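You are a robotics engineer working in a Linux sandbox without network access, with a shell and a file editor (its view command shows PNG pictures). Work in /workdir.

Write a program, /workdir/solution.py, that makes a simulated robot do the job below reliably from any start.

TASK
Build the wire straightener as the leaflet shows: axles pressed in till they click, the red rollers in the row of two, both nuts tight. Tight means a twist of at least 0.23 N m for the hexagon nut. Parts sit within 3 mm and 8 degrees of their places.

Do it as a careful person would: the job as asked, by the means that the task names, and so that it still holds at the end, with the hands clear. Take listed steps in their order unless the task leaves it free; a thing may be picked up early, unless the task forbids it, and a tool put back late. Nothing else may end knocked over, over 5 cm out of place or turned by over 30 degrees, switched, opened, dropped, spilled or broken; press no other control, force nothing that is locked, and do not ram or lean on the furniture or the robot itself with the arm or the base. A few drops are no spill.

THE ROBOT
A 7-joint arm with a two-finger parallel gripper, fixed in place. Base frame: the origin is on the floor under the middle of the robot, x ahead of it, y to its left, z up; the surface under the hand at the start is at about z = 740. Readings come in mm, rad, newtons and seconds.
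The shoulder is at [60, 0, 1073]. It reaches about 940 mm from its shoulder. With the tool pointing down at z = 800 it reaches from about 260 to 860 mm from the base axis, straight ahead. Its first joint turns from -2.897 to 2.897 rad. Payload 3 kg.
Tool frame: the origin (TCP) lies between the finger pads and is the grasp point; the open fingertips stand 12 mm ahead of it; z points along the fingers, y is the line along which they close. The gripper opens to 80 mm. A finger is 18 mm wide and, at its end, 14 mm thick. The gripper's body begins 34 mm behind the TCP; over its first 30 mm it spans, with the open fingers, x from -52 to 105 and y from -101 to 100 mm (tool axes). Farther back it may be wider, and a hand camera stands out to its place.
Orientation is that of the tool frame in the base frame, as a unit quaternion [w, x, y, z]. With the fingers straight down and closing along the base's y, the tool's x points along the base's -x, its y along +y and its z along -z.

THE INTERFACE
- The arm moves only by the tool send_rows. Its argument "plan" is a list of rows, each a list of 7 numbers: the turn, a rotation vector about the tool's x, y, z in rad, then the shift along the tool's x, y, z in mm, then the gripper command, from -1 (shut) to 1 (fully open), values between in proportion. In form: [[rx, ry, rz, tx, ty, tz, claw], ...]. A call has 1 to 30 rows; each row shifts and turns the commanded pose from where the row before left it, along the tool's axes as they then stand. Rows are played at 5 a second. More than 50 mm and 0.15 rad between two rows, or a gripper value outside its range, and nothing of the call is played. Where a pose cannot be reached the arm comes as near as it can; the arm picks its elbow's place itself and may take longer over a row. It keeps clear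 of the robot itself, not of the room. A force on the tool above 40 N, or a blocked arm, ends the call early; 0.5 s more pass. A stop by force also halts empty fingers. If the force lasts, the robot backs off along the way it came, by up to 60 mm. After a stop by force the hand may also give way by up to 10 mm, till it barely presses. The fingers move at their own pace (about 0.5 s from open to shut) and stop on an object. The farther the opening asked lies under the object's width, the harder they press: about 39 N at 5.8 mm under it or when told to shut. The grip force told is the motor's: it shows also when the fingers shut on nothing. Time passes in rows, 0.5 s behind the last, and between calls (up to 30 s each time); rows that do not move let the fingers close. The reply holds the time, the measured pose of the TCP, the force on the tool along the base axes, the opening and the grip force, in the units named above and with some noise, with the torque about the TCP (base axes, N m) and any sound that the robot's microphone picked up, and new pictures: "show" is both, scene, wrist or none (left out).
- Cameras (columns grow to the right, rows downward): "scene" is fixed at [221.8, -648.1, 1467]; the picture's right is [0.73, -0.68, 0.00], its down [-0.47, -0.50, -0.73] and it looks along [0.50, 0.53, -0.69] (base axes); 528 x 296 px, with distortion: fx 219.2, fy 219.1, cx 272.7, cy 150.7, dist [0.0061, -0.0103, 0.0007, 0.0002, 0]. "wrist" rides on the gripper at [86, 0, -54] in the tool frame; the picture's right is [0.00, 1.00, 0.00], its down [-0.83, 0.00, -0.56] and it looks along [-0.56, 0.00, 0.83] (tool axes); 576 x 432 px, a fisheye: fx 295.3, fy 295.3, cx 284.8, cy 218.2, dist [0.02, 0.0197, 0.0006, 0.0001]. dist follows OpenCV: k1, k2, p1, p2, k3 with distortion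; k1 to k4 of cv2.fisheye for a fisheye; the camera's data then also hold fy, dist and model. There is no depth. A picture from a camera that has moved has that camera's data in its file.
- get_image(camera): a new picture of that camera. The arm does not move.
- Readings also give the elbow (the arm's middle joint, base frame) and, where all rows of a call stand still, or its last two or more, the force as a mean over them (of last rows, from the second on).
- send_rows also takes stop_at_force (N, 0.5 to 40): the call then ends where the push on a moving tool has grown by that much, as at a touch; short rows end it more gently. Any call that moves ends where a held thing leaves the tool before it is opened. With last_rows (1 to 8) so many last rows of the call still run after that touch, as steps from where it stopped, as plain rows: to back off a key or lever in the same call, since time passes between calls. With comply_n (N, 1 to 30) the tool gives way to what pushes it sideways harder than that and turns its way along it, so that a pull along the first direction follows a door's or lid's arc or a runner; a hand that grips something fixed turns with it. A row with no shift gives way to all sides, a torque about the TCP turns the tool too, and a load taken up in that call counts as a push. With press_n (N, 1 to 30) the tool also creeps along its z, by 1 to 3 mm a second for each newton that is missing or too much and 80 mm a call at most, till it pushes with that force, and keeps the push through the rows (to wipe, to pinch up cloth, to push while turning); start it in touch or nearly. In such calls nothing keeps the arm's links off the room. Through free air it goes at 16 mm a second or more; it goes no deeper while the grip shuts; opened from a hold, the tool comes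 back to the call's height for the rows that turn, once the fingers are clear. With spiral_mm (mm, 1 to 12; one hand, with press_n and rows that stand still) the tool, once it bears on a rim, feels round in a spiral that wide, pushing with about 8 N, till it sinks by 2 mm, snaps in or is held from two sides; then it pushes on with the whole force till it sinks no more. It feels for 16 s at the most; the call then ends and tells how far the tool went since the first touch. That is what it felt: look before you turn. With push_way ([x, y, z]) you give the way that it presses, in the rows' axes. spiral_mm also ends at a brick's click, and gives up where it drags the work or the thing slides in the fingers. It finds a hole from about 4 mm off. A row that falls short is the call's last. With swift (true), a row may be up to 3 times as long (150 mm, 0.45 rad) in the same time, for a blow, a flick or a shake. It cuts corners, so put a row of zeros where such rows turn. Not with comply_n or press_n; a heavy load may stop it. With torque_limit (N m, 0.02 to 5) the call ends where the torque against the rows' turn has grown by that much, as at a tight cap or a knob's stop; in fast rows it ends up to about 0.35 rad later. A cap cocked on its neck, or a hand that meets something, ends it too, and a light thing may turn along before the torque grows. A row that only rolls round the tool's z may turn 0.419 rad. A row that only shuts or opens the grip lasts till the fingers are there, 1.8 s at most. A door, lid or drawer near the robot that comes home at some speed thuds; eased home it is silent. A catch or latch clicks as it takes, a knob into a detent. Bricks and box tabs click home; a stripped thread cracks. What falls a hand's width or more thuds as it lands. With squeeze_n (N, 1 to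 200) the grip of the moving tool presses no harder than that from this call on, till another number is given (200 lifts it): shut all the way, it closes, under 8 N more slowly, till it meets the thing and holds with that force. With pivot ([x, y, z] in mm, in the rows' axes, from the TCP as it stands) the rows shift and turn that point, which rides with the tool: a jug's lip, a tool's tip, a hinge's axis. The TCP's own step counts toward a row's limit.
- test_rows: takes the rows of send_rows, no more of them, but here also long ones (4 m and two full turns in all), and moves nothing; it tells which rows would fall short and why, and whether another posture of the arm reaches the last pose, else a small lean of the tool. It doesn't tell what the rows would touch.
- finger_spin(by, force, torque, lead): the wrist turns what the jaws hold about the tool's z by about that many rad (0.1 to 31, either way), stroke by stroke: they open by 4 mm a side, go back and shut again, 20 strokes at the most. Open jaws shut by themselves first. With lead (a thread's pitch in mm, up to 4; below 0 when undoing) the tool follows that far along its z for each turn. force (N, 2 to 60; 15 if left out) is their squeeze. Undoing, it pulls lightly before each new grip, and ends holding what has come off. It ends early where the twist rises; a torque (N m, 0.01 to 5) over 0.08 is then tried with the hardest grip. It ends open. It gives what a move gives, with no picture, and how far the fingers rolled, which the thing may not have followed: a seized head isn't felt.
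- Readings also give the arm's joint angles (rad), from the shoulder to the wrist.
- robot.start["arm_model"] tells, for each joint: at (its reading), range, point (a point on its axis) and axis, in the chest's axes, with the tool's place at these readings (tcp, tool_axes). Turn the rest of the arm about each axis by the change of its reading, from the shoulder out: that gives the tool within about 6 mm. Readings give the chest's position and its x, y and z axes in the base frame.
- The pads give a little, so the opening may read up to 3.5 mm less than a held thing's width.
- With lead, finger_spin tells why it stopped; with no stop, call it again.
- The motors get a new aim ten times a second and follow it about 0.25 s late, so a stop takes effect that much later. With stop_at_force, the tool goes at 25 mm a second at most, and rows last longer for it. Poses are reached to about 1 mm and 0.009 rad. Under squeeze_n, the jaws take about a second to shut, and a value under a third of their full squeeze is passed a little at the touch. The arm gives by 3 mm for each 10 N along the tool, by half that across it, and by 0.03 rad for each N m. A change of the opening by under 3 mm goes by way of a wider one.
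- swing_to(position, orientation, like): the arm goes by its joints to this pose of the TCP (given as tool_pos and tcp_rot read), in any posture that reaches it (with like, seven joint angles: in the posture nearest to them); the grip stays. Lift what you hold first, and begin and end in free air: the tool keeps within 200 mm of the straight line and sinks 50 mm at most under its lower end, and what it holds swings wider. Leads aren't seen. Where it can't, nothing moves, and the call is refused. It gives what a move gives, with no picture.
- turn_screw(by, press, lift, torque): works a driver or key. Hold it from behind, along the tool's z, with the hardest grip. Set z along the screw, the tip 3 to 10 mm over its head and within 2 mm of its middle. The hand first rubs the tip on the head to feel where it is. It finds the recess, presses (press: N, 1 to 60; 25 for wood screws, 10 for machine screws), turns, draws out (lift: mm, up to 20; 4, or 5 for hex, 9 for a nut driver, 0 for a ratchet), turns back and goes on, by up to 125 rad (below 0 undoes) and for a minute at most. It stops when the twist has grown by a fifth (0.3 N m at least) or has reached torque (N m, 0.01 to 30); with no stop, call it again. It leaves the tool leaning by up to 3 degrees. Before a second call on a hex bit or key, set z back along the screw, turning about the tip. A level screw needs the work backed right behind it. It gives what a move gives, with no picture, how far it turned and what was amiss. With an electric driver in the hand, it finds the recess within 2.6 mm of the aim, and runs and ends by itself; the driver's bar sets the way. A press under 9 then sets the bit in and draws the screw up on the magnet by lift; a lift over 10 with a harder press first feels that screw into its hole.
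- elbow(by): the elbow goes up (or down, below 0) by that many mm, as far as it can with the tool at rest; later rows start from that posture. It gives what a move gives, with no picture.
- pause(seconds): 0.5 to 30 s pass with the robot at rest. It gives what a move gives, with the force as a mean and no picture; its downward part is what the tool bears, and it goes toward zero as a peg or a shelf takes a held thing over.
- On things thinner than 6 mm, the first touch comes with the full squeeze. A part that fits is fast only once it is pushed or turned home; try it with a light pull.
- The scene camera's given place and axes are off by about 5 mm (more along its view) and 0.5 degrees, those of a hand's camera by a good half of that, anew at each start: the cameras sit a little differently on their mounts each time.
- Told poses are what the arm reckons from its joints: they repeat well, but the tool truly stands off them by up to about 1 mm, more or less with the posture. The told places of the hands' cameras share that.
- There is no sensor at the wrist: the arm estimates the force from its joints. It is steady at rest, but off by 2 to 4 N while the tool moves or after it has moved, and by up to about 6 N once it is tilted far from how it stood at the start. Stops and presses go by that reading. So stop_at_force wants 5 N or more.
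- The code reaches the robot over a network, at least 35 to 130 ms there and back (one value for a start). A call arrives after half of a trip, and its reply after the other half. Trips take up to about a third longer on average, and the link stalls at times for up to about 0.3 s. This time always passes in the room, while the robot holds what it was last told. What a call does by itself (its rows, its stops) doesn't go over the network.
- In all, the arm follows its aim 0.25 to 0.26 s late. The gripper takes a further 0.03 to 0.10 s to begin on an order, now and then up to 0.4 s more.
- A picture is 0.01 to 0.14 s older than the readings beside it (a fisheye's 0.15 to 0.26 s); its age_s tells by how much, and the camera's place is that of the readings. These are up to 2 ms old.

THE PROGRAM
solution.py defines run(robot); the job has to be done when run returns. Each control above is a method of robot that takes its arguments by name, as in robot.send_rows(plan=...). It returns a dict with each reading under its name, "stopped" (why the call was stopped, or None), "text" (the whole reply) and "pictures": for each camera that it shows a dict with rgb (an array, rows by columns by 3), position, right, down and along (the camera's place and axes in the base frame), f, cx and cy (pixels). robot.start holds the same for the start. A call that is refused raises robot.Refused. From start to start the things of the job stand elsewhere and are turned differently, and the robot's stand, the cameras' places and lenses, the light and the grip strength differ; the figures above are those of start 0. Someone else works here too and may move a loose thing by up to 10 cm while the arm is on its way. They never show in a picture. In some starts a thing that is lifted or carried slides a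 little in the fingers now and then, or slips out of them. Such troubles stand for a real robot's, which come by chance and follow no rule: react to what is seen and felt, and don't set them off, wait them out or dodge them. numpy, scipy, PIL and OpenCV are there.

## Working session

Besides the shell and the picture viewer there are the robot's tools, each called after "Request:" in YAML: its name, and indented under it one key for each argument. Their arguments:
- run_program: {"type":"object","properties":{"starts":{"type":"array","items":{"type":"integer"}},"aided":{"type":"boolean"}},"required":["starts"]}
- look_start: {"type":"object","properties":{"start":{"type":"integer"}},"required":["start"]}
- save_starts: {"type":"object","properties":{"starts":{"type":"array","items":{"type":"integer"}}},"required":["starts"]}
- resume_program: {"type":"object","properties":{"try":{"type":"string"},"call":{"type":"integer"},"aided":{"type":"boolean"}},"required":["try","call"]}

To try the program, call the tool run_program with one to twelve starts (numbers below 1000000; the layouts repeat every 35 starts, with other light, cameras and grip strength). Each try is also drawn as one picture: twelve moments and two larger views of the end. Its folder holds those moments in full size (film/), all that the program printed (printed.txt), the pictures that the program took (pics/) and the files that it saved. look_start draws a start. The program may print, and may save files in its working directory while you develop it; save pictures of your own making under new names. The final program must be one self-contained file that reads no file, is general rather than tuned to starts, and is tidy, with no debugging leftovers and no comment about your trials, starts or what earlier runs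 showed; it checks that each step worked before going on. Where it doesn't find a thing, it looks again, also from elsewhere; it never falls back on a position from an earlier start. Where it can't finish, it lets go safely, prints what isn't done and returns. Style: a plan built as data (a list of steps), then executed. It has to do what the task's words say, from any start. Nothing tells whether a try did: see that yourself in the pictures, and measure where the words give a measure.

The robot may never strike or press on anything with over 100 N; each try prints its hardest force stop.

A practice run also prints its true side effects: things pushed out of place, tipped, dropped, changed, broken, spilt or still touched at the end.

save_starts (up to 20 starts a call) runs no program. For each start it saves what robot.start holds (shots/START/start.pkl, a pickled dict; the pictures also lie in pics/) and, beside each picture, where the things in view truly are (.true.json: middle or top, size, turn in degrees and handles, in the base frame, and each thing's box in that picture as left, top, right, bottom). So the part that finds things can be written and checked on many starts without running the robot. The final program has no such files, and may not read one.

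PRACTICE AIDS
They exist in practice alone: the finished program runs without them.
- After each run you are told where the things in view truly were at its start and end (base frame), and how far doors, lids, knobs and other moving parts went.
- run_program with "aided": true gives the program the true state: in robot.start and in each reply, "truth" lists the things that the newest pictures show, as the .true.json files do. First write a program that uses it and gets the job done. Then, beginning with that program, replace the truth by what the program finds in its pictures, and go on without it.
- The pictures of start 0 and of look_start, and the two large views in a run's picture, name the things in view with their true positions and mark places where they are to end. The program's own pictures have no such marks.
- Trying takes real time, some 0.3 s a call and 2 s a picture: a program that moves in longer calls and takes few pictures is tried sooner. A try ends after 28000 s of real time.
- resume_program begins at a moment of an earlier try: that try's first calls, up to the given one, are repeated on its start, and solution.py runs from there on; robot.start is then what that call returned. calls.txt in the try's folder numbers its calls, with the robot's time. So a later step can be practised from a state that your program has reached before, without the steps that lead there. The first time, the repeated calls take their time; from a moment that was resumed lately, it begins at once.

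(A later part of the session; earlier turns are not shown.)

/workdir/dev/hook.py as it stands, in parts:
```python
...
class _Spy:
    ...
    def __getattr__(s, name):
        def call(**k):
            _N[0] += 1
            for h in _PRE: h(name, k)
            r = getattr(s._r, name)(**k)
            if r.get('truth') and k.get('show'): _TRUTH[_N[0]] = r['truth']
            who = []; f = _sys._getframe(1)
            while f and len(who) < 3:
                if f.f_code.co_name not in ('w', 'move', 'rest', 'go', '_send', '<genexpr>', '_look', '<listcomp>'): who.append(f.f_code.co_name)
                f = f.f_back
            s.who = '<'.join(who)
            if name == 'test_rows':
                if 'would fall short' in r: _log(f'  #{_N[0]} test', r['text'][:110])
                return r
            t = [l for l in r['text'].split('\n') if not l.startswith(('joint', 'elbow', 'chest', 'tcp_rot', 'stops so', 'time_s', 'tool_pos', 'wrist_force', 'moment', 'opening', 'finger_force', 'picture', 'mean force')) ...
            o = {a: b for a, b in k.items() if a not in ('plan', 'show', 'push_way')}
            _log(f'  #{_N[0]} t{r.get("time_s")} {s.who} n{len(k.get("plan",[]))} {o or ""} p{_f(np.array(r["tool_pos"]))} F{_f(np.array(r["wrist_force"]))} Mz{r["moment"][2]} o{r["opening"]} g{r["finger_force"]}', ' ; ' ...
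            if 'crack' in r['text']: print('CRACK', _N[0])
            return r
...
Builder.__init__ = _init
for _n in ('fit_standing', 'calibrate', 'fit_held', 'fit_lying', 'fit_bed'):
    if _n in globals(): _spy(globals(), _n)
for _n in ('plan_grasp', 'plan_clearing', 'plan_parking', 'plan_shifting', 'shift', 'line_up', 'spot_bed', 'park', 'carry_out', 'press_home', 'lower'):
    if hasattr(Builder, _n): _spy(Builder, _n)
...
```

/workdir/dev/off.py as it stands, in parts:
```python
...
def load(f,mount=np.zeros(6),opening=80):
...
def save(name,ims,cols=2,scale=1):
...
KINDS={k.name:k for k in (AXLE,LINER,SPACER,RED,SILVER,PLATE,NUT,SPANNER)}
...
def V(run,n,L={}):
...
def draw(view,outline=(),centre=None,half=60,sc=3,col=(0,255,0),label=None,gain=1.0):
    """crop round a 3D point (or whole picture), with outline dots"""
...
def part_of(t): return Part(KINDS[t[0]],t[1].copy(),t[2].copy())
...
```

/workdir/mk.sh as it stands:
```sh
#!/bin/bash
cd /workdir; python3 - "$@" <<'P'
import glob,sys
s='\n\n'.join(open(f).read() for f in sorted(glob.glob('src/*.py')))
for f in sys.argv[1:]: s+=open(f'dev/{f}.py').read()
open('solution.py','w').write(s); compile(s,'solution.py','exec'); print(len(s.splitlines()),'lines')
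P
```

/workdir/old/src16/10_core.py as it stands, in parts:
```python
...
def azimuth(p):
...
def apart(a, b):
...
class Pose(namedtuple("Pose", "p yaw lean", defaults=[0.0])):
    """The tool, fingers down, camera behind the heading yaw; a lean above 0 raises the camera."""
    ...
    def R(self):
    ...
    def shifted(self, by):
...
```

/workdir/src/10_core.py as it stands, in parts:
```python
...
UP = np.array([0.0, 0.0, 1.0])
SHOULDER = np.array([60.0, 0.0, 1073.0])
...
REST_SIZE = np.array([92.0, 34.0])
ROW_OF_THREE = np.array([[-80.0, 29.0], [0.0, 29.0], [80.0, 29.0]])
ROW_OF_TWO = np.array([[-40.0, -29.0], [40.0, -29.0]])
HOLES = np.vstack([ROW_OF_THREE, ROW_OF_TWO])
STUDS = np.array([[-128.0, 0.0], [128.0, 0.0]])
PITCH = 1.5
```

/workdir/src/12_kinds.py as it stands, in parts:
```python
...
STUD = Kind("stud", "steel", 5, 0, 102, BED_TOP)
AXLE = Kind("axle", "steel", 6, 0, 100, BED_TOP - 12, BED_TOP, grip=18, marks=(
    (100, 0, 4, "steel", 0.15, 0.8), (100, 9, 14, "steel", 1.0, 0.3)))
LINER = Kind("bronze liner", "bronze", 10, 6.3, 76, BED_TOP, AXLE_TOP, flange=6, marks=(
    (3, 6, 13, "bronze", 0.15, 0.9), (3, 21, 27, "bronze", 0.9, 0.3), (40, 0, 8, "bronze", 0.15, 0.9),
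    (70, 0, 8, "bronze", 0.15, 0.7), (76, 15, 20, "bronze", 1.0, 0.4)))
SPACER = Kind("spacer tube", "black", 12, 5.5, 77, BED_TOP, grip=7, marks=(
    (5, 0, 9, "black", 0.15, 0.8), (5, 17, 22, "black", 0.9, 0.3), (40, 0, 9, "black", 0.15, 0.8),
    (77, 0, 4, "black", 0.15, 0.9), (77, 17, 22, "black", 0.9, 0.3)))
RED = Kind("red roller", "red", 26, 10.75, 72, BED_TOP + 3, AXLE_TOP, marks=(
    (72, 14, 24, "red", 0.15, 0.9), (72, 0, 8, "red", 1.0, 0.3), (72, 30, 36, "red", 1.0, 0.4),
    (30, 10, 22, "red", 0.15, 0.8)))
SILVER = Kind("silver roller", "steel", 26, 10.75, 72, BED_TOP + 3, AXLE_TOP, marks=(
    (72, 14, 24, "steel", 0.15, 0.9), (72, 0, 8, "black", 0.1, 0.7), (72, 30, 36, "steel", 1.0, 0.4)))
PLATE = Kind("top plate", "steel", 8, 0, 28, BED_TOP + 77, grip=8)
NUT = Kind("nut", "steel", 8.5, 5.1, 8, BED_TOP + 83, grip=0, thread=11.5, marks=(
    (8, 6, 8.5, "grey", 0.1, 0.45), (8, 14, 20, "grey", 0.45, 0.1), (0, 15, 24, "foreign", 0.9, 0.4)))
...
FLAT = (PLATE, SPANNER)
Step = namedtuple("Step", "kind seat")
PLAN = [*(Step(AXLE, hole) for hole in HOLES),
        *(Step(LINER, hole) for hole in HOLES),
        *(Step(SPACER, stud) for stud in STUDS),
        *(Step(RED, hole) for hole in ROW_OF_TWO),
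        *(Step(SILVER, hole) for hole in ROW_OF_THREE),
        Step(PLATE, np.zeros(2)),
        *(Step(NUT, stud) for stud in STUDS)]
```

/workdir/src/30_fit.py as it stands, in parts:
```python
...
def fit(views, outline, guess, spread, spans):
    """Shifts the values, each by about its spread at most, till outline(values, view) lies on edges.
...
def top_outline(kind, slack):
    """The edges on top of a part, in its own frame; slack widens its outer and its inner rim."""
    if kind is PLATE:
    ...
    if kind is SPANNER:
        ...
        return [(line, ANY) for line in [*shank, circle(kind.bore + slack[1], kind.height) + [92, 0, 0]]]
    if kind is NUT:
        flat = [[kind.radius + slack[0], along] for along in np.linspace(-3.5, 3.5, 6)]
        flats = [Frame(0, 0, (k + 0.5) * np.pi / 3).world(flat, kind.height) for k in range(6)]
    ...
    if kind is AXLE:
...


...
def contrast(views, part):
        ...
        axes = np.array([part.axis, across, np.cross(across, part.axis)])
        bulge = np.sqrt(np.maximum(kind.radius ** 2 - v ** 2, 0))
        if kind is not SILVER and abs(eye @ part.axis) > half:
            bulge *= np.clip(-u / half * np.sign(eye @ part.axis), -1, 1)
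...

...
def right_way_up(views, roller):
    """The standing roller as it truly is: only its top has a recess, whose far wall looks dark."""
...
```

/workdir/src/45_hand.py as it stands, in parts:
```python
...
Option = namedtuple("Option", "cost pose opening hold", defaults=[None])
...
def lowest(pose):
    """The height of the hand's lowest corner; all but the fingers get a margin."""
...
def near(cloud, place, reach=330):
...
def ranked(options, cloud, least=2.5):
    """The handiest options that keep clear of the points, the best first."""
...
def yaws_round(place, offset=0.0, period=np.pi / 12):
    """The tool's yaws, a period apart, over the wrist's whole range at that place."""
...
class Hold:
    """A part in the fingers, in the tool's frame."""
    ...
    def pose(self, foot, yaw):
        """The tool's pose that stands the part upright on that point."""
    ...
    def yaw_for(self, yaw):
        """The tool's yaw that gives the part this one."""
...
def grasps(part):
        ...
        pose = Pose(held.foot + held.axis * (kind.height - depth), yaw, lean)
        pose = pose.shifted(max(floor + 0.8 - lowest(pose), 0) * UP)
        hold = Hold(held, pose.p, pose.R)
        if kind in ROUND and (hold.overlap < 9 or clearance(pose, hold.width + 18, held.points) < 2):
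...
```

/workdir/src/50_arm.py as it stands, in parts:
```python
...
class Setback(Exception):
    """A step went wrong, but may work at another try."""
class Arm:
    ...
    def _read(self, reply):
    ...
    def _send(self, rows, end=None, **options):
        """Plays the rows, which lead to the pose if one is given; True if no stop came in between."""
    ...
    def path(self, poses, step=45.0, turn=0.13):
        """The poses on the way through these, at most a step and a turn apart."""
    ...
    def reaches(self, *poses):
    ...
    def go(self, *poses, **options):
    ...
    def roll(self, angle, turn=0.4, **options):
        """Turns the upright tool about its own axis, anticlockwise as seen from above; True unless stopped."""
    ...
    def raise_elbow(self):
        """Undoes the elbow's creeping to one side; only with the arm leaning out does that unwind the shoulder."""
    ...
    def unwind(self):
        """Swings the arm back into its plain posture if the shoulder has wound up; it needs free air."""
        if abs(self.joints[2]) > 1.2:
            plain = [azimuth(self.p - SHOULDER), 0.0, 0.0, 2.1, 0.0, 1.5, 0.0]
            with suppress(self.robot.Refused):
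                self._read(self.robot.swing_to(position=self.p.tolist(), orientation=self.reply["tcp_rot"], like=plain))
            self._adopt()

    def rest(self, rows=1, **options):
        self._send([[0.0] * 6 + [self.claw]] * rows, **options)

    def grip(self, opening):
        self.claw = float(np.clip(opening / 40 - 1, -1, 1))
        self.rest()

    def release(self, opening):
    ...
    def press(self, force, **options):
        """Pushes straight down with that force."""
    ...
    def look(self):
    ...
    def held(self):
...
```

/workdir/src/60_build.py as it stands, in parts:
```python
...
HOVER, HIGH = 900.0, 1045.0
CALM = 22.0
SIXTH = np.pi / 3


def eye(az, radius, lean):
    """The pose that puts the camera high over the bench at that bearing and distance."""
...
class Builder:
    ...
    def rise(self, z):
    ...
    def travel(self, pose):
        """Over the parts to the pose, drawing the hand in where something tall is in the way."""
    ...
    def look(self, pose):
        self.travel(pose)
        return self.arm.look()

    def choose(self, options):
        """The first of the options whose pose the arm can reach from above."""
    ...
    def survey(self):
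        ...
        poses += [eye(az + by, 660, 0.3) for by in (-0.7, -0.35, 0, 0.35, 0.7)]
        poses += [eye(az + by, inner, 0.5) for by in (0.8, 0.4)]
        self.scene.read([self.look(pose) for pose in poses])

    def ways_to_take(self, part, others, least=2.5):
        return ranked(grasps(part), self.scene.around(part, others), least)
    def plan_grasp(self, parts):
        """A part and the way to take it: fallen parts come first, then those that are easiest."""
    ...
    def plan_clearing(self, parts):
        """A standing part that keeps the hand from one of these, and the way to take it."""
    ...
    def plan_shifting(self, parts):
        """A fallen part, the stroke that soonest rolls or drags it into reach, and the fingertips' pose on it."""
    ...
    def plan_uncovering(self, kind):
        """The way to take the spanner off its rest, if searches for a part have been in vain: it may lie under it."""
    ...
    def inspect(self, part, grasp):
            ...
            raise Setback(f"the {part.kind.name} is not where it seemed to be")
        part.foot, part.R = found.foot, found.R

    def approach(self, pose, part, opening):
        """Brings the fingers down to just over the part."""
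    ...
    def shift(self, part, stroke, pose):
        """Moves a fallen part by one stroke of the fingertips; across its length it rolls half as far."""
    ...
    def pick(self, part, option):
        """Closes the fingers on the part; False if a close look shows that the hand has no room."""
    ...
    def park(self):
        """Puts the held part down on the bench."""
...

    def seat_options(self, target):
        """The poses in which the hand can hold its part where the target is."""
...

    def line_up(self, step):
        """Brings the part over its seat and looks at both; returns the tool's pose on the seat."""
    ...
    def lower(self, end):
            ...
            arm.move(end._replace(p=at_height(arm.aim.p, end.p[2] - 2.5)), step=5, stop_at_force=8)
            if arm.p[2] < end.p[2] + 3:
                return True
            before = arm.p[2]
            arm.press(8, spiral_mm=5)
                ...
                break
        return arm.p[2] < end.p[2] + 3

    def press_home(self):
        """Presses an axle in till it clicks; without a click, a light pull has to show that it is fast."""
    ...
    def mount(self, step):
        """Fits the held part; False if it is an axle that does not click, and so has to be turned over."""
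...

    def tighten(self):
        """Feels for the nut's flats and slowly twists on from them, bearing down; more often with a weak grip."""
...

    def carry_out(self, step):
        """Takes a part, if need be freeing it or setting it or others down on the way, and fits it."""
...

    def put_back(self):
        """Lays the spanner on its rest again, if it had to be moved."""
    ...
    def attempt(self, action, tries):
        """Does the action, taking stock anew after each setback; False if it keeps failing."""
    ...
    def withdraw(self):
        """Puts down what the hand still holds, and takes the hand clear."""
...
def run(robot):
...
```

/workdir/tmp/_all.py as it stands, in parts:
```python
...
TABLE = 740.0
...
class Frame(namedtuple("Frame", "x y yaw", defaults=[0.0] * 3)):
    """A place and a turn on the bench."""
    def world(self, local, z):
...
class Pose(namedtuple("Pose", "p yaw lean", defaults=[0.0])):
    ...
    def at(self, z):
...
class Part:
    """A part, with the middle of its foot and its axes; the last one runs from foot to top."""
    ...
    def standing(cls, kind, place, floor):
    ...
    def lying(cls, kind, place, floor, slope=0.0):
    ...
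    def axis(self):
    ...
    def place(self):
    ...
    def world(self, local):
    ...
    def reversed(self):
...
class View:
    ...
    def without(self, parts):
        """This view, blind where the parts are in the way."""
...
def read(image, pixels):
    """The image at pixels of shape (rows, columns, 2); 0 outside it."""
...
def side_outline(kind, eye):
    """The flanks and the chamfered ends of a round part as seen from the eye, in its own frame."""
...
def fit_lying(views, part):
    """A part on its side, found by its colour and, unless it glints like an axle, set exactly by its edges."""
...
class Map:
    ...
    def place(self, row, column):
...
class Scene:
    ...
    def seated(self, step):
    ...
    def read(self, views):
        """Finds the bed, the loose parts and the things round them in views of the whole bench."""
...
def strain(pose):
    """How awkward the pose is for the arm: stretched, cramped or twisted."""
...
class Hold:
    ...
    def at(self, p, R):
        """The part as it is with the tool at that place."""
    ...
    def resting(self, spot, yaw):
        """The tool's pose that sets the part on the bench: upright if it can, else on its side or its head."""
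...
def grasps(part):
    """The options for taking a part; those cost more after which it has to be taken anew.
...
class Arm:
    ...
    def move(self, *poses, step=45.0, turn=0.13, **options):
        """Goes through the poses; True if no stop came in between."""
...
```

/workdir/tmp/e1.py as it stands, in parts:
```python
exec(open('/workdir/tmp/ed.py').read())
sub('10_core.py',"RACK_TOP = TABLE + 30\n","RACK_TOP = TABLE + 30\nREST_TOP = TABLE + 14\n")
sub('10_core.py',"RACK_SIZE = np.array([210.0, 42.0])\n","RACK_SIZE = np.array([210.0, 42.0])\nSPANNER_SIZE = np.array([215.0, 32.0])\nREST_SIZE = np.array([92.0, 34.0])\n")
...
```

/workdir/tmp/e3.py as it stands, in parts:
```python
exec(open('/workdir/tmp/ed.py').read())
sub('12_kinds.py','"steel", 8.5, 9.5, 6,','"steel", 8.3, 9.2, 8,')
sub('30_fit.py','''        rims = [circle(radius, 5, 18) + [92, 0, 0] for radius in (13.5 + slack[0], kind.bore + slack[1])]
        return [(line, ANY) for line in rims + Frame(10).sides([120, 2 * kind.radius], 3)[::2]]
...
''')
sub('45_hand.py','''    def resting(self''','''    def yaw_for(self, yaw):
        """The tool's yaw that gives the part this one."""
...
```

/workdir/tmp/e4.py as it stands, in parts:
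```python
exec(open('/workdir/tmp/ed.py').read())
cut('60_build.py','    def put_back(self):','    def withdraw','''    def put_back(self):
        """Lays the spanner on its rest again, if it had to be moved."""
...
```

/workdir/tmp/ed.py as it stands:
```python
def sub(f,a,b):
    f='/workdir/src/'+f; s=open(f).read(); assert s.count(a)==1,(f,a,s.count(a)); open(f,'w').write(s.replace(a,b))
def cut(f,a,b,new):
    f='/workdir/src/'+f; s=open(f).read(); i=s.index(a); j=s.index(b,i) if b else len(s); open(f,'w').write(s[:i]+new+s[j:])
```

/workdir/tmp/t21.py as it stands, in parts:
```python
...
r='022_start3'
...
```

```bash
cd /workdir && cat dev/p1.py | cut -c1-220 | head -50; cat runs/031_start15/printed.txt | cut -c1-200 | tail -40; cat tmp/t41.py
```

```text
def run(robot):
    arm = Arm(robot)
    def q(tag): print(tag, np.round(arm.p), round(arm.yaw,2), 'q', np.round(arm.reply["joint angles"],2).tolist(), np.round(arm.reply["elbow"]))
    for n,x,y,z,yaw,lean in [[2, 42.0, 592.0, 1044.0, 1.5, 0.45], [4, 434.0, 405.0, 1044.0, 0.75, 0.45], [7, 357.0, 390.0, 951.0, 0.83, -0.0], [9, 357.0, 390.0, 950.0, 2.33, 0.0], [11, 392.0, 427.0, 950.0, 0.83, 0.5], [1
        arm.move(Pose(np.array([x,y,max(z,930)]),yaw,lean))
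        q(n)
    arm._read(robot.elbow(by=200)); arm._adopt(); q('elbow'); print(arm.reply['text'][-300:])
    c = np.array([371.0,408,900])
    arm.move(Pose(c,0.9)); q('stud')
    arm._read(robot.elbow(by=200)); arm._adopt(); q('elbow')
    for turn in (0.4,0.2):
        for k in range(2):
            for yaw in (2.0,3.0,4.0,3.0,2.0,1.0,0.0,-0.6,-1.2,0,1):
                arm.roll(yaw-arm.aim.yaw,turn); q(f'roll {turn}')
roll 0.4 [371. 408. 901.] 1.99 q [0.82, 0.17, 0.1, 2.35, -0.03, 0.62, -1.06] [ 145.  103. 1371.]
roll 0.4 [371. 408. 901.] 1.0 q [0.96, 0.17, -0.04, 2.35, 0.01, 0.62, -0.09] [ 139.  107. 1371.]
roll 0.4 [370. 408. 901.] -0.0 q [1.03, 0.17, -0.11, 2.36, 0.03, 0.61, 0.9] [ 136.  110. 1371.]
roll 0.4 [370. 409. 901.] -0.6 q [1.08, 0.17, -0.16, 2.35, 0.05, 0.62, 1.49] [ 134.  111. 1371.]
roll 0.4 [371. 408. 901.] -1.2 q [1.13, 0.17, -0.2, 2.35, 0.06, 0.62, 2.08] [ 132.  113. 1371.]
roll 0.4 [371. 408. 901.] 0.01 q [1.05, 0.17, -0.13, 2.35, 0.05, 0.62, 0.87] [ 135.  110. 1371.]
roll 0.4 [371. 408. 901.] 1.01 q [0.94, 0.17, -0.02, 2.35, 0.0, 0.62, -0.1] [ 140.  107. 1371.]
roll 0.4 [371. 408. 901.] 2.01 q [0.82, 0.17, 0.1, 2.35, -0.03, 0.63, -1.07] [ 145.  103. 1371.]
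roll 0.4 [371. 409. 901.] 3.01 q [0.7, 0.17, 0.21, 2.35, -0.05, 0.62, -2.05] [ 150.   99. 1371.]
roll 0.4 [370. 409. 901.] 4.01 q [0.67, 0.17, 0.25, 2.35, -0.07, 0.62, -3.04] [ 151.   98. 1371.]
roll 0.4 [371. 409. 901.] 2.99 q [0.74, 0.17, 0.17, 2.35, -0.04, 0.62, -2.04] [ 148.  101. 1371.]
roll 0.4 [370. 409. 900.] 1.99 q [0.82, 0.17, 0.1, 2.35, -0.03, 0.62, -1.05] [ 145.  103. 1371.]
roll 0.4 [371. 408. 900.] 1.0 q [0.9, 0.16, 0.02, 2.35, -0.0, 0.61, -0.08] [ 142.  105. 1371.]
roll 0.4 [371. 408. 900.] -0.0 q [1.06, 0.17, -0.13, 2.35, 0.04, 0.62, 0.9] [ 135.  111. 1371.]
roll 0.4 [371. 408. 901.] -0.6 q [1.1, 0.17, -0.18, 2.35, 0.05, 0.62, 1.49] [ 133.  112. 1371.]
roll 0.4 [371. 409. 901.] -1.21 q [1.15, 0.17, -0.22, 2.35, 0.07, 0.63, 2.08] [ 131.  114. 1371.]
roll 0.4 [371. 408. 900.] 0.01 q [1.0, 0.17, -0.08, 2.35, 0.03, 0.62, 0.89] [ 137.  109. 1371.]
roll 0.4 [371. 409. 900.] 1.01 q [0.96, 0.17, -0.04, 2.35, 0.01, 0.62, -0.1] [ 139.  108. 1371.]
roll 0.2 [371. 408. 900.] 2.01 q [0.85, 0.17, 0.07, 2.35, -0.02, 0.62, -1.07] [ 144.  104. 1371.]
roll 0.2 [371. 409. 901.] 3.01 q [0.73, 0.17, 0.19, 2.35, -0.06, 0.62, -2.05] [ 149.  100. 1371.]
roll 0.2 [370. 408. 900.] 4.01 q [0.68, 0.17, 0.24, 2.35, -0.07, 0.62, -3.04] [ 151.   99. 1371.]
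roll 0.2 [371. 408. 900.] 3.0 q [0.76, 0.17, 0.16, 2.35, -0.05, 0.62, -2.04] [ 148.  101. 1371.]
roll 0.2 [371. 408. 901.] 2.0 q [0.83, 0.17, 0.08, 2.35, -0.03, 0.62, -1.06] [ 144.  104. 1371.]
roll 0.2 [371. 408. 901.] 1.0 q [0.91, 0.17, 0.01, 2.35, -0.01, 0.62, -0.08] [ 141.  106. 1371.]
roll 0.2 [371. 408. 901.] 0.0 q [1.06, 0.17, -0.14, 2.35, 0.05, 0.62, 0.89] [ 135.  110. 1371.]
roll 0.2 [371. 409. 900.] -0.6 q [1.11, 0.17, -0.18, 2.35, 0.05, 0.62, 1.48] [ 133.  112. 1371.]
roll 0.2 [371. 408. 900.] -1.2 q [1.16, 0.17, -0.23, 2.35, 0.07, 0.62, 2.07] [ 131.  114. 1371.]
roll 0.2 [371. 409. 900.] 0.01 q [1.01, 0.17, -0.09, 2.35, 0.02, 0.62, 0.9] [ 137.  109. 1371.]
roll 0.2 [371. 409. 900.] 1.01 q [0.9, 0.17, 0.02, 2.35, -0.0, 0.62, -0.09] [ 142.  106. 1371.]
roll 0.2 [371. 409. 900.] 2.01 q [0.85, 0.17, 0.06, 2.35, -0.01, 0.62, -1.08] [ 144.  104. 1371.]
roll 0.2 [371. 409. 901.] 3.01 q [0.74, 0.17, 0.18, 2.35, -0.04, 0.62, -2.06] [ 149.  100. 1371.]
roll 0.2 [371. 409. 901.] 4.01 q [0.61, 0.18, 0.3, 2.35, -0.08, 0.62, -3.03] [ 154.   96. 1370.]
roll 0.2 [371. 409. 901.] 3.0 q [0.77, 0.17, 0.15, 2.35, -0.04, 0.62, -2.05] [ 147.  101. 1371.]
roll 0.2 [371. 408. 901.] 2.0 q [0.85, 0.17, 0.07, 2.35, -0.02, 0.62, -1.06] [ 144.  104. 1371.]
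roll 0.2 [371. 409. 901.] 1.0 q [0.92, 0.17, 0.0, 2.35, 0.0, 0.63, -0.08] [ 141.  107. 1371.]
roll 0.2 [371. 409. 901.] -0.0 q [1.0, 0.17, -0.08, 2.35, 0.02, 0.62, 0.91] [ 138.  109. 1371.]
roll 0.2 [371. 409. 901.] -0.6 q [1.12, 0.17, -0.2, 2.35, 0.06, 0.62, 1.48] [ 132.  113. 1371.]
roll 0.2 [371. 409. 900.] -1.2 q [1.17, 0.17, -0.25, 2.35, 0.07, 0.62, 2.07] [ 130.  115. 1370.]
roll 0.2 [371. 409. 900.] 0.01 q [1.02, 0.17, -0.1, 2.35, 0.03, 0.62, 0.89] [ 137.  110. 1371.]
roll 0.2 [372. 409. 900.] 1.01 q [0.9, 0.17, 0.01, 2.35, 0.0, 0.63, -0.09] [ 142.  106. 1371.]
exec(open('/workdir/dev/off.py').read())
cv2.setNumThreads(1)
C=pickle.load(open('tmp/ly.pkl','rb'))
ims=[]
for r,ns,k,g,fl,o,so in C:
    if ('roller' in k)!=(sys.argv[1]=='r'): continue
    Vs=[V(r,n) for n in ns]; p=Part.lying(KINDS[k],Frame(*g),fl)
    known=[part_of(t) for t in Vs[0].d['parts']]; known=[q for q in known if apart(q.middle,p.middle)>15]
    Vs=[v.without(known) for v in Vs]
    t0=time.time(); f,s=fit_lying(Vs,p); t=time.time()-t0
    e=fit_part(Vs,f,[.01,.01,0,0,0,0]).support
    eo=fit_part(Vs,Part.lying(KINDS[k],Frame(o[0],o[1],np.radians(o[2])),fl),[.01,.01,0,0,0,0]).support
    print(r[4:],ns[0],k[:6],'old',o,so,round(eo,2),'new',np.round([*f.place[:2],np.degrees(f.place.yaw)],1),round(s,2),round(e,2),'ax',round(f.axis[2],2),round(t,1),flush=True)
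    v=Vs[0]; ims.append(draw(v,[(f.world(l),0) for l,_ in side_outline(f.kind,(v.p-f.foot)@f.R)],f.middle,80,1.5,gain=1.2))
save('tmp/'+sys.argv[1]+'.png',ims,6)
```

```bash
cd /workdir && cp -r src old/src_032pre && python3 - <<'P'
import sys; sys.path.insert(0,'tmp')
from ed import *
# vision
sub('30_fit.py','''        bulge = np.sqrt(np.maximum(kind.radius ** 2 - v ** 2, 0))
''','''        bulge = np.sqrt(np.maximum(kind.radius ** 2 - v ** 2, 0)) * (kind is not AXLE)
''')
# plan
sub('12_kinds.py','''PLAN = [*(Step(AXLE, hole) for hole in HOLES),
        *(Step(LINER, hole) for hole in HOLES),
        *(Step(SPACER, stud) for stud in STUDS),
        *(Step(RED, hole) for hole in ROW_OF_TWO),
        *(Step(SILVER, hole) for hole in ROW_OF_THREE),
        Step(PLATE, np.zeros(2)),
''','''PLAN = [*(Step(AXLE, hole) for hole in HOLES),
        *(Step(LINER, hole) for hole in HOLES),
        *(Step(SPACER, stud) for stud in STUDS),
        *(Step(RED, hole) for hole in ROW_OF_TWO),
        *(Step(SILVER, hole) for hole in ROW_OF_THREE),
        Step(PLATE, (0, 0)),
''')
sub('10_core.py','''ROW_OF_THREE = np.array([[-80.0, 29.0], [0.0, 29.0], [80.0, 29.0]])
ROW_OF_TWO = np.array([[-40.0, -29.0], [40.0, -29.0]])
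HOLES = np.vstack([ROW_OF_THREE, ROW_OF_TWO])
STUDS = np.array([[-128.0, 0.0], [128.0, 0.0]])
PITCH = 1.5
''','''ROW_OF_THREE = [(-80, 29), (0, 29), (80, 29)]
ROW_OF_TWO = [(-40, -29), (40, -29)]
HOLES = ROW_OF_THREE + ROW_OF_TWO
STUDS = [(-128, 0), (128, 0)]
''')
# hand
sub('45_hand.py','''        pose = pose.shifted(max(floor + 0.8 - lowest(pose), 0) * UP)
''','''        pose = pose.shifted(max(floor + (1.6 if kind is NUT else 0.8) - lowest(pose), 0) * UP)
''')
# arm
sub('50_arm.py','''        self._send([[0.0] * 6 + [self.claw]] * rows, **options)

    def grip(self, opening):
        self.claw = float(np.clip(opening / 40 - 1, -1, 1))
        self.rest()
''','''        return self._send([[0.0] * 6 + [self.claw]] * rows, **options)

    def grip(self, opening):
        """Sets the fingers; a stop by force halts them, but also eases the hand off, so they get a second go."""
        self.claw = float(np.clip(opening / 40 - 1, -1, 1))
        if not self.rest():
            self.rest()
''')
sub('50_arm.py','''            plain = [azimuth(self.p - SHOULDER), 0.0, 0.0, 2.1, 0.0, 1.5, 0.0]
            with suppress(self.robot.Refused):
                self._read(self.robot.swing_to(position=self.p.tolist(), orientation=self.reply["tcp_rot"], like=plain))
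''','''            plain = [azimuth(self.p - SHOULDER), 0.0, 0.0, 2.1, 0.0, 1.5, 0.0]
            here = dict(position=self.p.tolist(), orientation=self.reply["tcp_rot"])
            with suppress(self.robot.Refused):
                self._read(self.robot.swing_to(**here, like=plain))
''')
# build
sub('60_build.py','''        self.travel(pose)
        return self.arm.look()
''','''        self.travel(pose)
        self.arm.raise_elbow()
        return self.arm.look()
''')
sub('60_build.py','''        poses += [eye(az + by, inner, 0.5) for by in (0.8, 0.4)]
''','''        poses += [eye(az + by, inner, 0.5) for by in (0.8, 0.4)]
        self.travel(poses[0])
        self.arm.unwind()
''')
sub('60_build.py','''        part.foot, part.R = found.foot, found.R
''','''        if found.upright and found.kind in (RED, SILVER):
            found = right_way_up(views, found)
        part.foot, part.R = found.foot, found.R
''')
cut('60_build.py','    def seat_options(self','    def line_up(','''    def ways_at(self, target, options):
        """Those of the options at the target's place that keep clear of all beside it, the best first."""
        cloud = near(self.scene.cloud(self.scene.loose), target.foot)
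        beside = np.linalg.norm(cloud[:, :2] - target.foot[:2], axis=1) > 13
        return ranked(options, cloud[beside & (cloud[:, 2] > target.floor + 1)], least=0.5)

    def seat_options(self, target):
        """The poses in which the hand can hold its part where the target is."""
        hold = self.arm.hold
        turns = (hold.yaw_for(target.place.yaw), 2 * np.pi) if hold.kind in FLAT else ()
        yaws = yaws_round(target.foot, *turns)
        return self.ways_at(target, [Option(0, hold.pose(target.foot, yaw), hold.width + 12) for yaw in yaws])

''')
cut('60_build.py','            if kind is NUT:\n                self.screw_down','    def tighten(','''            if kind is AXLE and not self.press_home():
                self.rise(self.cruise)
                arm.hold = Hold(arm.held.reversed(), arm.p, arm.R)
                return False
            if kind not in (AXLE, NUT):
                arm.press(10)
                if not -4.5 < arm.p[2] - seat.p[2] < 3:
                    continue
            arm.release(arm.hold.width + 12)
            return True
        raise Setback(f"the {kind.name} did not go home")

    def swing_room(self, nut, centre):
        """Goes to the nut; returns the yaws, whole sixths of a turn apart, between which the hand can turn it."""
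        arm = self.arm
        options = self.ways_at(nut, [Option(0, Pose(centre, yaw), 40) for yaw in yaws_round(centre, arm.yaw, SIXTH)])
        if apart(arm.p, centre) > 15:
            option = self.choose(options)
            if not option:
                raise Setback("the hand cannot come at the nut")
            self.approach(option.pose, nut, 40)
        clear = np.array([option.pose.yaw for option in options])
        clear = clear[np.abs(clear - azimuth(centre - SHOULDER) - 0.75) < 2.7]
        first = last = arm.aim.yaw
        for way in (1, -1) * 5:
            yaw = (first if way > 0 else last) + way * SIXTH
            if np.any(np.abs(clear - yaw) < 0.1) and arm.reaches(arm.aim._replace(yaw=yaw)):
                first, last = max(first, yaw), min(last, yaw)
        return first, min(last, first - SIXTH)

    def screw_down(self, step):
        """Turns the nut on, stroke by stroke, till its corners force the hardest grip open, and tightens it."""
        arm, nut = self.arm, self.scene.seated(step)
        centre, flats = nut.foot + 13.7 * UP, 2 * NUT.radius
        arm.grip(40)
        first, last = self.swing_room(nut, centre)

        def note_centre():
            centre[:2] += arm.R[:2, 1] * ((arm.p - centre) @ arm.R[:, 1])

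        def take_anew():
            arm.grip(40)
            arm.go(Pose(centre, arm.aim.yaw))
            arm.roll(first - arm.aim.yaw)
            arm.go(Pose(centre, first))
            arm.grip(0)
            if abs(arm.opening - 2 * STUD.radius) < 2:
                self.scene.done.remove(step)
            if arm.opening < 2 * NUT.radius - 2:
                raise Setback("the fingers did not close on the nut")
            note_centre()

        forced = 0
        for _ in range(int(90 / (first - last))):
            take_anew()
            flats, openings = min(flats, arm.opening), []
            for angle in (last - first + SIXTH / 2, -SIXTH / 2):
                arm.roll(angle)
                openings.append(arm.opening)
            note_centre()
            forced = forced + 1 if max(openings) > flats + 0.9 else 0
            if forced == 2:
                take_anew()
                return self.tighten()
        raise Setback("the nut does not get tight")

''')
cut('60_build.py','    def carry_out(self','    def put_back(','''    def fit(self, step):
        """Takes a part, if need be freeing it or setting it or others down on the way, and mounts it."""
        for _ in range(30):
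            parts = [part for part in self.scene.loose if part.kind is step.kind]
            plan = self.plan_grasp(parts) or self.plan_clearing(parts)
            stroke = not plan and self.plan_shifting(parts)
            if stroke:
                self.shift(*stroke)
                continue
            if not plan:
                self.scene.doubted += parts
            if self.pick(*(plan or self.plan_uncovering(step.kind))):
                if self.arm.hold.kind is step.kind and self.arm.hold.straight and self.mount(step):
                    self.scene.done.append(step)
                    self.searches = 0
                    return
                self.park()
        raise Setback(f"no good hold was found on the {step.kind.name}")

    def carry_out(self, step):
        if step not in self.scene.done:
            self.fit(step)
        if step.kind is NUT:
            self.screw_down(step)

''')
cut('60_build.py','def run(robot)',None,'''def run(robot):
    builder, left = Builder(robot), list(PLAN)
    if builder.attempt(builder.prepare, tries=3):
        builder.attempt(builder.make_room, tries=4)
        while left and builder.attempt(partial(builder.carry_out, left[0]), tries=10):
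            del left[0]
        if not builder.attempt(builder.put_back, tries=4):
            print("Not done: the spanner is not back on its rest")
    for step in left:
        print(f"Not done: {step.kind.name} at {step.seat} on the bed")
    builder.withdraw()
''')
P
grep -n "HOLES\|STUDS\|ROW_OF\|PITCH\|\.seat\b" src/*.py | cut -c1-170; awk 'length>120 {print FILENAME": "FNR}' src/*
```

```text
src/10_core.py:32:ROW_OF_THREE = [(-80, 29), (0, 29), (80, 29)]
src/10_core.py:33:ROW_OF_TWO = [(-40, -29), (40, -29)]
src/10_core.py:34:HOLES = ROW_OF_THREE + ROW_OF_TWO
src/10_core.py:35:STUDS = [(-128, 0), (128, 0)]
src/12_kinds.py:44:PLAN = [*(Step(AXLE, hole) for hole in HOLES),
src/12_kinds.py:45:        *(Step(LINER, hole) for hole in HOLES),
src/12_kinds.py:46:        *(Step(SPACER, stud) for stud in STUDS),
src/12_kinds.py:47:        *(Step(RED, hole) for hole in ROW_OF_TWO),
src/12_kinds.py:48:        *(Step(SILVER, hole) for hole in ROW_OF_THREE),
src/12_kinds.py:50:        *(Step(NUT, stud) for stud in STUDS)]
src/30_fit.py:66:        holes = [(hole, 7.2) for hole in HOLES] + [(stud, 6.2) for stud in STUDS]
src/30_fit.py:224:        return bed_outline(Frame(*values[:3]), HOLES)
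src/40_scene.py:27:        return Part.standing(step.kind, self.bed.shifted(step.seat), step.kind.seat)
src/40_scene.py:30:        return [self.seated(step) for step in [*(Step(STUD, stud) for stud in STUDS), *steps]]
src/40_scene.py:62:        bed, support = fit_bed(views, self.bed, HOLES[len(self.done):], spans)
src/60_build.py:298:        arm.go(seat.shifted((kind.mouth + 5 - kind.seat) * UP), step=CALM)
src/60_build.py:512:        print(f"Not done: {step.kind.name} at {step.seat} on the bed")
```

```bash
cd /workdir && python3 - <<'P'
import sys; sys.path.insert(0,'tmp')
from ed import *
sub('60_build.py','if not -4.5 < arm.p[2] - seat.p[2] < 3:','if abs(arm.p[2] - seat.p[2]) > SEAT_SLACK:')
sub('60_build.py','''            if arm.p[2] < end.p[2] + 3:
                return True
''','''            if arm.p[2] < end.p[2] + SEAT_SLACK:
                return True
''')
sub('60_build.py','return arm.p[2] < end.p[2] + 3\n','return arm.p[2] < end.p[2] + SEAT_SLACK\n')
sub('60_build.py','CALM = 22.0\n','CALM = 22.0\nSEAT_SLACK = 4.5\n')
sub('60_build.py','if apart(arm.p, centre) > 15:','if np.linalg.norm(arm.p - centre) > 25:')
s=open('dev/hook.py').read()
if 'q3' not in s:
    s=s.replace('''g{r["finger_force"]}',''','''g{r["finger_force"]} q3{r["joint angles"][2]:+.1f} q7{r["joint angles"][6]:+.1f}',''')
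    s=s.replace("'press_home', 'lower')","'press_home', 'lower', 'swing_room')").replace("'fit_lying', 'fit_bed')","'fit_lying', 'fit_bed', 'right_way_up')")
    open('dev/hook.py','w').write(s)
P
grep -h "lower \[\|press<mount" runs/030_start18/log.txt | head -20 | cut -c1-150; grep -h "lower<mount" runs/030_start18/log.txt | head -8 | cut -c1-150; cat dev/off.py | head -40; ./mk.sh
```

```text
lower [ Pose([591.9, -2.5, 827.9],-0.52,0.00)] -> True  
lower [ Pose([588.4, -81.8, 828.3],-0.26,-0.00)] -> True  
lower [ Pose([584.9, -162.1, 827.8],0.52,-0.00)] -> True  
lower [ Pose([531.7, -39.5, 829.2],0.26,-0.01)] -> True  
lower [ Pose([528.0, -119.4, 828.0],-0.26,0.00)] -> True  
lower [ Pose([592.4, -1.2, 817.6],1.31,0.01)] -> True  
  #158 t243.3 press<mount<carry_out n6 {'press_n': 10} p[592.6, -1.4, 818.5] F[-6.1, -4.6, 8.4] Mz-0.14 o20.9 g37.8 
lower [ Pose([588.5, -81.4, 816.0],1.57,0.01)] -> True  
  #178 t272.6 press<mount<carry_out n6 {'press_n': 10} p[588.5, -81.4, 816.8] F[-2.3, -2.2, 8.0] Mz-0.08 o20.9 g37.8 
lower [ Pose([585.1, -161.4, 815.1],1.57,0.01)] -> True  
  #198 t302.2 press<mount<carry_out n6 {'press_n': 10} p[584.8, -161.6, 816.0] F[-4.6, -2.7, 7.8] Mz-0.11 o20.5 g38.1 
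lower [ Pose([532.3, -39.8, 816.4],1.57,0.01)] -> True  
  #218 t332.5 press<mount<carry_out n6 {'press_n': 10} p[532.3, -39.3, 816.8] F[-4.0, -3.4, 9.9] Mz-0.07 o20.9 g37.7 
lower [ Pose([528.3, -121.3, 816.6],-1.57,0.12)] -> True  
  #238 t362.4 press<mount<carry_out n6 {'press_n': 10} p[528.6, -120.9, 817.7] F[-3.0, 3.3, 9.2] Mz-0.25 o20.5 g38.2 
lower [ Pose([564.1, 46.9, 826.6],-0.26,-0.01)] -> True  
  #258 t392.3 press<mount<carry_out n6 {'press_n': 10} p[564.9, 46.6, 827.2] F[-4.3, -1.2, 8.1] Mz-0.14 o23.4 g38.2 
lower [ Pose([553.4, -210.9, 825.3],-1.57,0.02)] -> True  
  #278 t420.2 press<mount<carry_out n6 {'press_n': 10} p[553.7, -209.0, 826.6] F[-2.4, 7.3, 8.7] Mz-0.07 o23.4 g38.1 
lower [ Pose([531.8, -42.4, 815.9],-1.57,0.04)] -> True  
  #55 t98.6 lower<mount<carry_out n4 {'stop_at_force': 8} p[592.2, -2.3, 826.9] F[2.2, -1.5, 2.9] Mz-0.15 o11.5 g37.9 heard: snap
  #75 t127.3 lower<mount<carry_out n4 {'stop_at_force': 8} p[588.9, -82.4, 827.5] F[0.1, -1.1, -1.9] Mz0.05 o11.5 g38.9 heard: snap ; stopped in row 4
  #95 t155.9 lower<mount<carry_out n4 {'stop_at_force': 8} p[584.9, -162.0, 826.6] F[0.1, -1.8, -1.7] Mz-0.09 o11.5 g38.0 heard: snap ; stopped in row
  #115 t182.6 lower<mount<carry_out n4 {'stop_at_force': 8} p[532.5, -39.6, 827.8] F[-0.7, -0.7, -0.9] Mz0.08 o11.5 g38.1 heard: snap ; stopped in row
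  #135 t208.6 lower<mount<carry_out n4 {'stop_at_force': 8} p[528.8, -119.6, 837.5] F[-1.2, -1.4, -1.3] Mz0.07 o11.5 g38.2 stopped in row 3: the force
  #136 t210.8 press<lower<mount n6 {'press_n': 8, 'spiral_mm': 5} p[529.0, -119.8, 826.7] F[-1.3, -0.7, 0.7] Mz-0.21 o11.5 g37.9 the tool went since t
  #137 t211.5 lower<mount<carry_out n1 {'stop_at_force': 8} p[529.1, -119.8, 826.7] F[-2.0, -0.5, 3.4] Mz-0.19 o11.5 g37.7 
  #157 t241.6 lower<mount<carry_out n20 {'stop_at_force': 8} p[592.2, -1.3, 820.1] F[-2.4, -2.1, -1.7] Mz-0.23 o20.9 g37.7 stopped in row 20: the forc
import glob, json, sys, os, time, pickle
import numpy as np, cv2
_src=''.join(open(f).read()+'\n\n' for f in sorted(glob.glob('/workdir/src/*.py')))
open('/workdir/tmp/_all.py','w').write(_src)
exec(compile(_src,'/workdir/tmp/_all.py','exec'),globals())
np.set_printoptions(precision=2,suppress=True,linewidth=160)
CAM_R=np.array([[0,1,0],[-.829,0,-.559],[-.559,0,.829]]).T
def load(f,mount=np.zeros(6),opening=80):
    d=json.load(open(f[:-4]+'.json')); d['rgb']=cv2.imread(f)[...,::-1].copy()
    R=np.array([d['right'],d['down'],d['along']]).T@CAM_R.T
    v=View(d,np.array(d['position'])-R@[86,0,-54],R,opening,mount,None); v.name=f
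    return v
def views_of(run,mount=np.zeros(6)):
    return [load(f,mount) for f in sorted(glob.glob(f'/workdir/runs/{run}/pics/*_wrist.png'))]
def truth(s):
    s%=35;T={}
    for c in ('scene','wrist'):
        for t in json.load(open(f'/workdir/shots/{s}/pics/000_{c}.true.json'))['things']: T[(t['name'],*t['centre'])]=t
    return list(T.values())
def save(name,ims,cols=2,scale=1):
    ims=[np.clip(i,0,255).astype(np.uint8) for i in ims]
    ims=[np.dstack([i]*3) if i.ndim==2 else i for i in ims]
    h=max(i.shape[0] for i in ims);w=max(i.shape[1] for i in ims)
    ims=[cv2.copyMakeBorder(i,0,h-i.shape[0]+2,0,w-i.shape[1]+2,0) for i in ims]
    while len(ims)%cols: ims.append(ims[0]*0)
    im=np.vstack([np.hstack(ims[i:i+cols]) for i in range(0,len(ims),cols)])
    if scale!=1: im=cv2.resize(im,None,fx=scale,fy=scale,interpolation=cv2.INTER_CUBIC if scale>1 else cv2.INTER_AREA)
    cv2.imwrite(name,im[...,::-1])
KINDS={k.name:k for k in (AXLE,LINER,SPACER,RED,SILVER,PLATE,NUT,SPANNER)}
def looks(run):
    return {d['n']:d for d in pickle.load(open(f'/workdir/runs/{run}/looks.pkl','rb'))}
_BE={}
def V(run,n,L={}):
    if run not in L: L[run]=looks(run)
    d=L[run][n]; f=sorted(glob.glob(f'/workdir/runs/{run}/pics/*_wrist.png'),key=lambda s:int(os.path.basename(s).split('_')[0]))[1+list(L[run]).index(n)]
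    j=json.load(open(f[:-4]+'.json')); j['rgb']=cv2.imread(f)[...,::-1].copy()
    m=d['mount'] if np.any(d['mount']) else list(L[run].values())[-1]['mount']
    n0=list(L[run])[0]
    if n!=n0 and run not in _BE: V(run,n0)
    v=View(j,d['p'],d['R'],d['opening'],m,_BE.get(run)); v.d=d; v.n=n
1746 lines
```

```bash
cd /workdir && cat > tmp/t42.py <<'P'
exec(open('/workdir/dev/off.py').read())
for kind in (RED,AXLE):
  for xy in ([420,100],[550,-200],[700,200],[780,0]):
    p=Part.standing(kind,Frame(*xy,0.3),TABLE).reversed()
    for it in range(5):
        o=ranked(grasps(p),np.zeros((0,3)))
        if not o: print(kind.name,xy,'no options',it); break
        h=o[0].hold
        print(kind.name,xy,it,'axis',p.axis.round(2),'n',len(o),'cost',round(o[0].cost),'lean',round(o[0].pose.lean,2),'slant',round(h.slant,2),'straight',h.straight,'stands',h.stands)
        if h.straight: break
        spot=np.array([520.,0]); best=None
        for yaw in yaws_round(spot,0,np.pi/6):
            pose=h.resting(spot,yaw); q=h.at(pose.p,pose.R)
            again=[Option(0,pose,0)] if q.upright else ranked(grasps(q),np.zeros((0,3)))
            if again and np.isfinite(strain(pose)) and (best is None or again[0].cost+strain(pose)<best[0]): best=(again[0].cost+strain(pose),pose,q)
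        _,pose,q=best
        r=(Part.standing if q.upright else Part.lying)(q.kind,q.place,TABLE)
        print('   park lean',round(pose.lean,2),'floor',round(q.floor,1),'lowest',round(lowest(pose),1))
        p=r.reversed() if q.inverted else r
P
python3 tmp/t42.py; python3 tmp/t41.py o | grep axle
```

```text
red roller [420, 100] 0 axis [-0. -0. -1.] n 40 cost 114 lean -0.85 slant 2.29 straight False stands False
   park lean 0.72 floor 740.0 lowest 750.8
red roller [420, 100] 1 axis [-0.87  0.5   0.  ] n 40 cost 23 lean -0.5 slant 1.07 straight False stands True
   park lean 1.07 floor 740.0 lowest 764.9
red roller [420, 100] 2 axis [-0.  0.  1.] n 40 cost 7 lean 0.0 slant -0.0 straight True stands True
red roller [550, -200] 0 axis [-0. -0. -1.] n 40 cost 113 lean -0.85 slant 2.29 straight False stands False
   park lean 0.72 floor 740.0 lowest 750.8
red roller [550, -200] 1 axis [-0.87  0.5   0.  ] n 40 cost 23 lean -0.5 slant 1.07 straight False stands True
   park lean 1.07 floor 740.0 lowest 764.9
red roller [550, -200] 2 axis [-0.  0.  1.] n 40 cost 7 lean 0.0 slant -0.0 straight True stands True
red roller [700, 200] 0 axis [-0. -0. -1.] n 40 cost 113 lean -0.85 slant 2.29 straight False stands False
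   park lean 0.72 floor 740.0 lowest 750.8
red roller [700, 200] 1 axis [-0.87  0.5   0.  ] n 40 cost 23 lean -0.5 slant 1.07 straight False stands True
   park lean 1.07 floor 740.0 lowest 764.9
red roller [700, 200] 2 axis [-0.  0.  1.] n 40 cost 7 lean 0.0 slant -0.0 straight True stands True
red roller [780, 0] 0 axis [-0. -0. -1.] n 40 cost 112 lean -0.85 slant 2.29 straight False stands False
   park lean 0.72 floor 740.0 lowest 750.8
red roller [780, 0] 1 axis [-0.87  0.5   0.  ] n 40 cost 23 lean -0.5 slant 1.07 straight False stands True
   park lean 1.07 floor 740.0 lowest 764.9
red roller [780, 0] 2 axis [-0.  0.  1.] n 40 cost 7 lean 0.0 slant -0.0 straight True stands True
axle [420, 100] 0 axis [-0. -0. -1.] n 40 cost 114 lean -0.85 slant 2.29 straight False stands False
   park lean 0.72 floor 749.2 lowest 740.0
axle [420, 100] 1 axis [-0.87  0.5   0.  ] n 40 cost 23 lean -0.5 slant 1.07 straight False stands True
   park lean 1.07 floor 740.0 lowest 763.0
axle [420, 100] 2 axis [-0.  0.  1.] n 40 cost 7 lean 0.0 slant -0.0 straight True stands True
axle [550, -200] 0 axis [-0. -0. -1.] n 40 cost 113 lean -0.85 slant 2.29 straight False stands False
   park lean 0.72 floor 749.2 lowest 740.0
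axle [550, -200] 1 axis [-0.87  0.5   0.  ] n 40 cost 23 lean -0.5 slant 1.07 straight False stands True
   park lean 1.07 floor 740.0 lowest 763.0
axle [550, -200] 2 axis [-0.  0.  1.] n 40 cost 7 lean 0.0 slant -0.0 straight True stands True
axle [700, 200] 0 axis [-0. -0. -1.] n 40 cost 113 lean -0.85 slant 2.29 straight False stands False
   park lean 0.72 floor 749.2 lowest 740.0
axle [700, 200] 1 axis [-0.87  0.5   0.  ] n 40 cost 23 lean -0.5 slant 1.07 straight False stands True
   park lean 1.07 floor 740.0 lowest 763.0
axle [700, 200] 2 axis [-0.  0.  1.] n 40 cost 7 lean 0.0 slant -0.0 straight True stands True
axle [780, 0] 0 axis [-0. -0. -1.] n 40 cost 112 lean -0.85 slant 2.29 straight False stands False
   park lean 0.72 floor 749.2 lowest 740.0
axle [780, 0] 1 axis [-0.87  0.5   0.  ] n 40 cost 23 lean -0.5 slant 1.07 straight False stands True
   park lean 1.07 floor 740.0 lowest 763.0
axle [780, 0] 2 axis [-0.  0.  1.] n 40 cost 7 lean 0.0 slant -0.0 straight True stands True
start2 175 axle old [450.5, -262.2, 65.1] 0.58 0.6 new [ 455.4 -264.2   72.2] 0.6 0.63 ax 0.0 0.2
start3 413 axle old [691.7, 311.5, 127.1] 0.62 0.62 new [689.2 309.5 127.1] 0.55 0.79 ax 0.0 0.2
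start3 468 axle old [403.3, 494.9, -149.8] 0.83 0.85 new [ 403.8  493.8 -149.6] 0.66 0.34 ax 0.0 0.2
start8 77 axle old [142.0, 659.3, 29.3] 0.75 0.34 new [141.3 660.4  29.3] 0.75 0.46 ax 0.0 0.2
start8 90 axle old [137.9, 667.1, 30.4] 0.73 0.48 new [137.3 668.3  30.4] 0.74 0.29 ax 0.0 0.3
start8 103 axle old [142.9, 658.0, 29.6] 0.71 0.53 new [142.4 659.3  29.9] 0.71 0.48 ax 0.0 0.2
start8 116 axle old [174.9, 677.4, 29.9] 0.74 0.16 new [174.4 678.6  29.9] 0.74 0.54 ax 0.0 0.3
start8 129 axle old [143.2, 658.9, 30.3] 0.72 0.54 new [142.5 660.2  30.3] 0.72 0.58 ax 0.0 0.2
start8 135 axle old [137.7, 654.6, 30.7] 0.59 0.19 new [137.1 655.7  29.5] 0.59 0.18 ax 0.0 0.3
start8 205 axle old [135.2, 646.5, 178.5] 0.74 0.38 new [134.9 645.2 178.5] 0.74 0.2 ax 0.0 0.2
```

```bash
cd /workdir && rm -f tmp/a.png; cat > tmp/t43.py <<'P'
exec(open('/workdir/dev/off.py').read())
C=pickle.load(open('tmp/ly.pkl','rb'))
ims=[]
for r,ns,k,g,fl,o,so in C:
    if k!='axle' or ns[0] not in (175,468,413): continue
    Vs=[V(r,n) for n in ns]; p=Part.lying(KINDS[k],Frame(*g),fl)
    known=[part_of(t) for t in Vs[0].d['parts']]; known=[q for q in known if apart(q.middle,p.middle)>15]
    Vs=[v.without(known) for v in Vs]
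    f,s=fit_lying(Vs,p); print(r,ns,g,fl)
    for v in Vs[:2]: ims.append(draw(v,[(f.world(l),0) for l,_ in side_outline(f.kind,(v.p-f.foot)@f.R)],f.middle,80,2.2,gain=1.2))
save('tmp/a.png',ims,3)
P
python3 tmp/t43.py
```

```text
021_start2 [175, 173] (452.4, -265.9, np.float64(1.1309733552923256)) 740.0
022_start3 [413, 411] (698.2, 315.6, np.float64(2.209586833024821)) 740.0
022_start3 [468, 466] (402.4, 495.7, np.float64(-2.614503219487506)) 740.0
```

View /workdir/tmp/a.png

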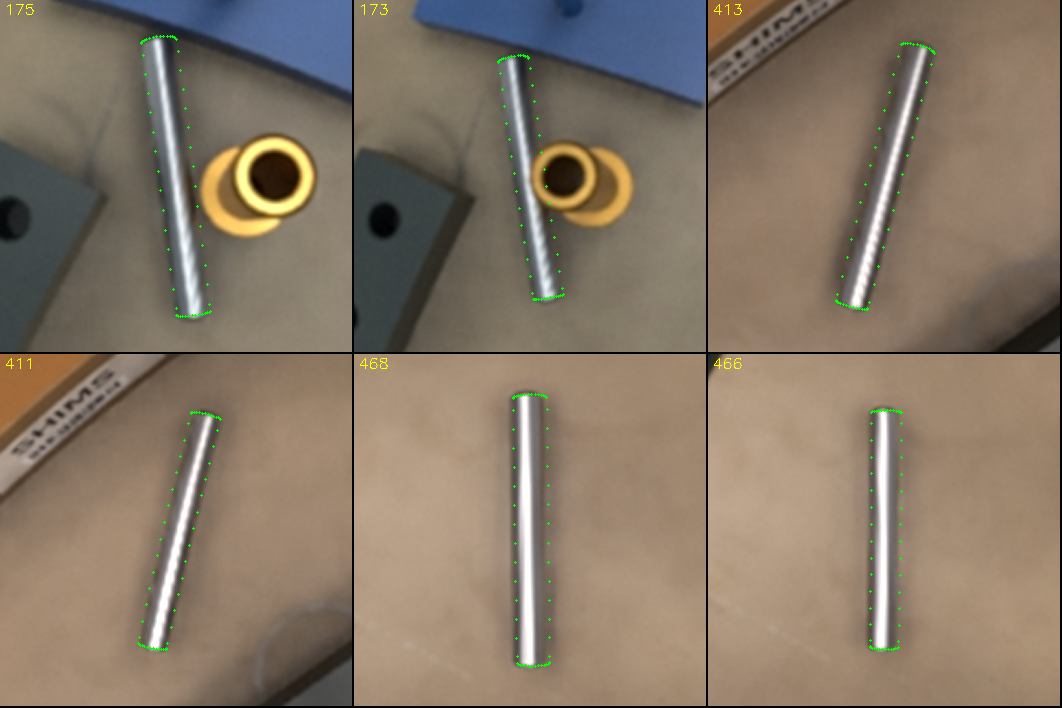

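```bash
cd /workdir && python3 - <<'P'
s=open('dev/p1.py').read().split('\n')
i=[k for k,l in enumerate(s) if 'for n,x,y,z' in l][0]
head='\n'.join(s[:i+2])
t=head+'''
    q('wound')
    arm.move(arm.aim.at(1045)); arm.move(eye(0.8,440,0.5)); q('eye')
    arm.unwind(); q('unwound'); print(arm.reply['text'][-300:])
    arm.move(eye(0.4,440,0.5)); q('eye2')
'''+s[i]+'''
        arm.move(Pose(np.array([x,y,max(z,930)]),yaw,lean))
        b=arm.joints[2]; arm.raise_elbow()
        if b!=arm.joints[2] or abs(b)>0.7: q(f'{n} {b:.2f} {np.linalg.norm(arm.p-[x,y,max(z,930)]):.1f}')
    q('end')
'''
open('dev/p2.py','w').write(t)
P
./mk.sh p2
```

```text
1762 lines
```

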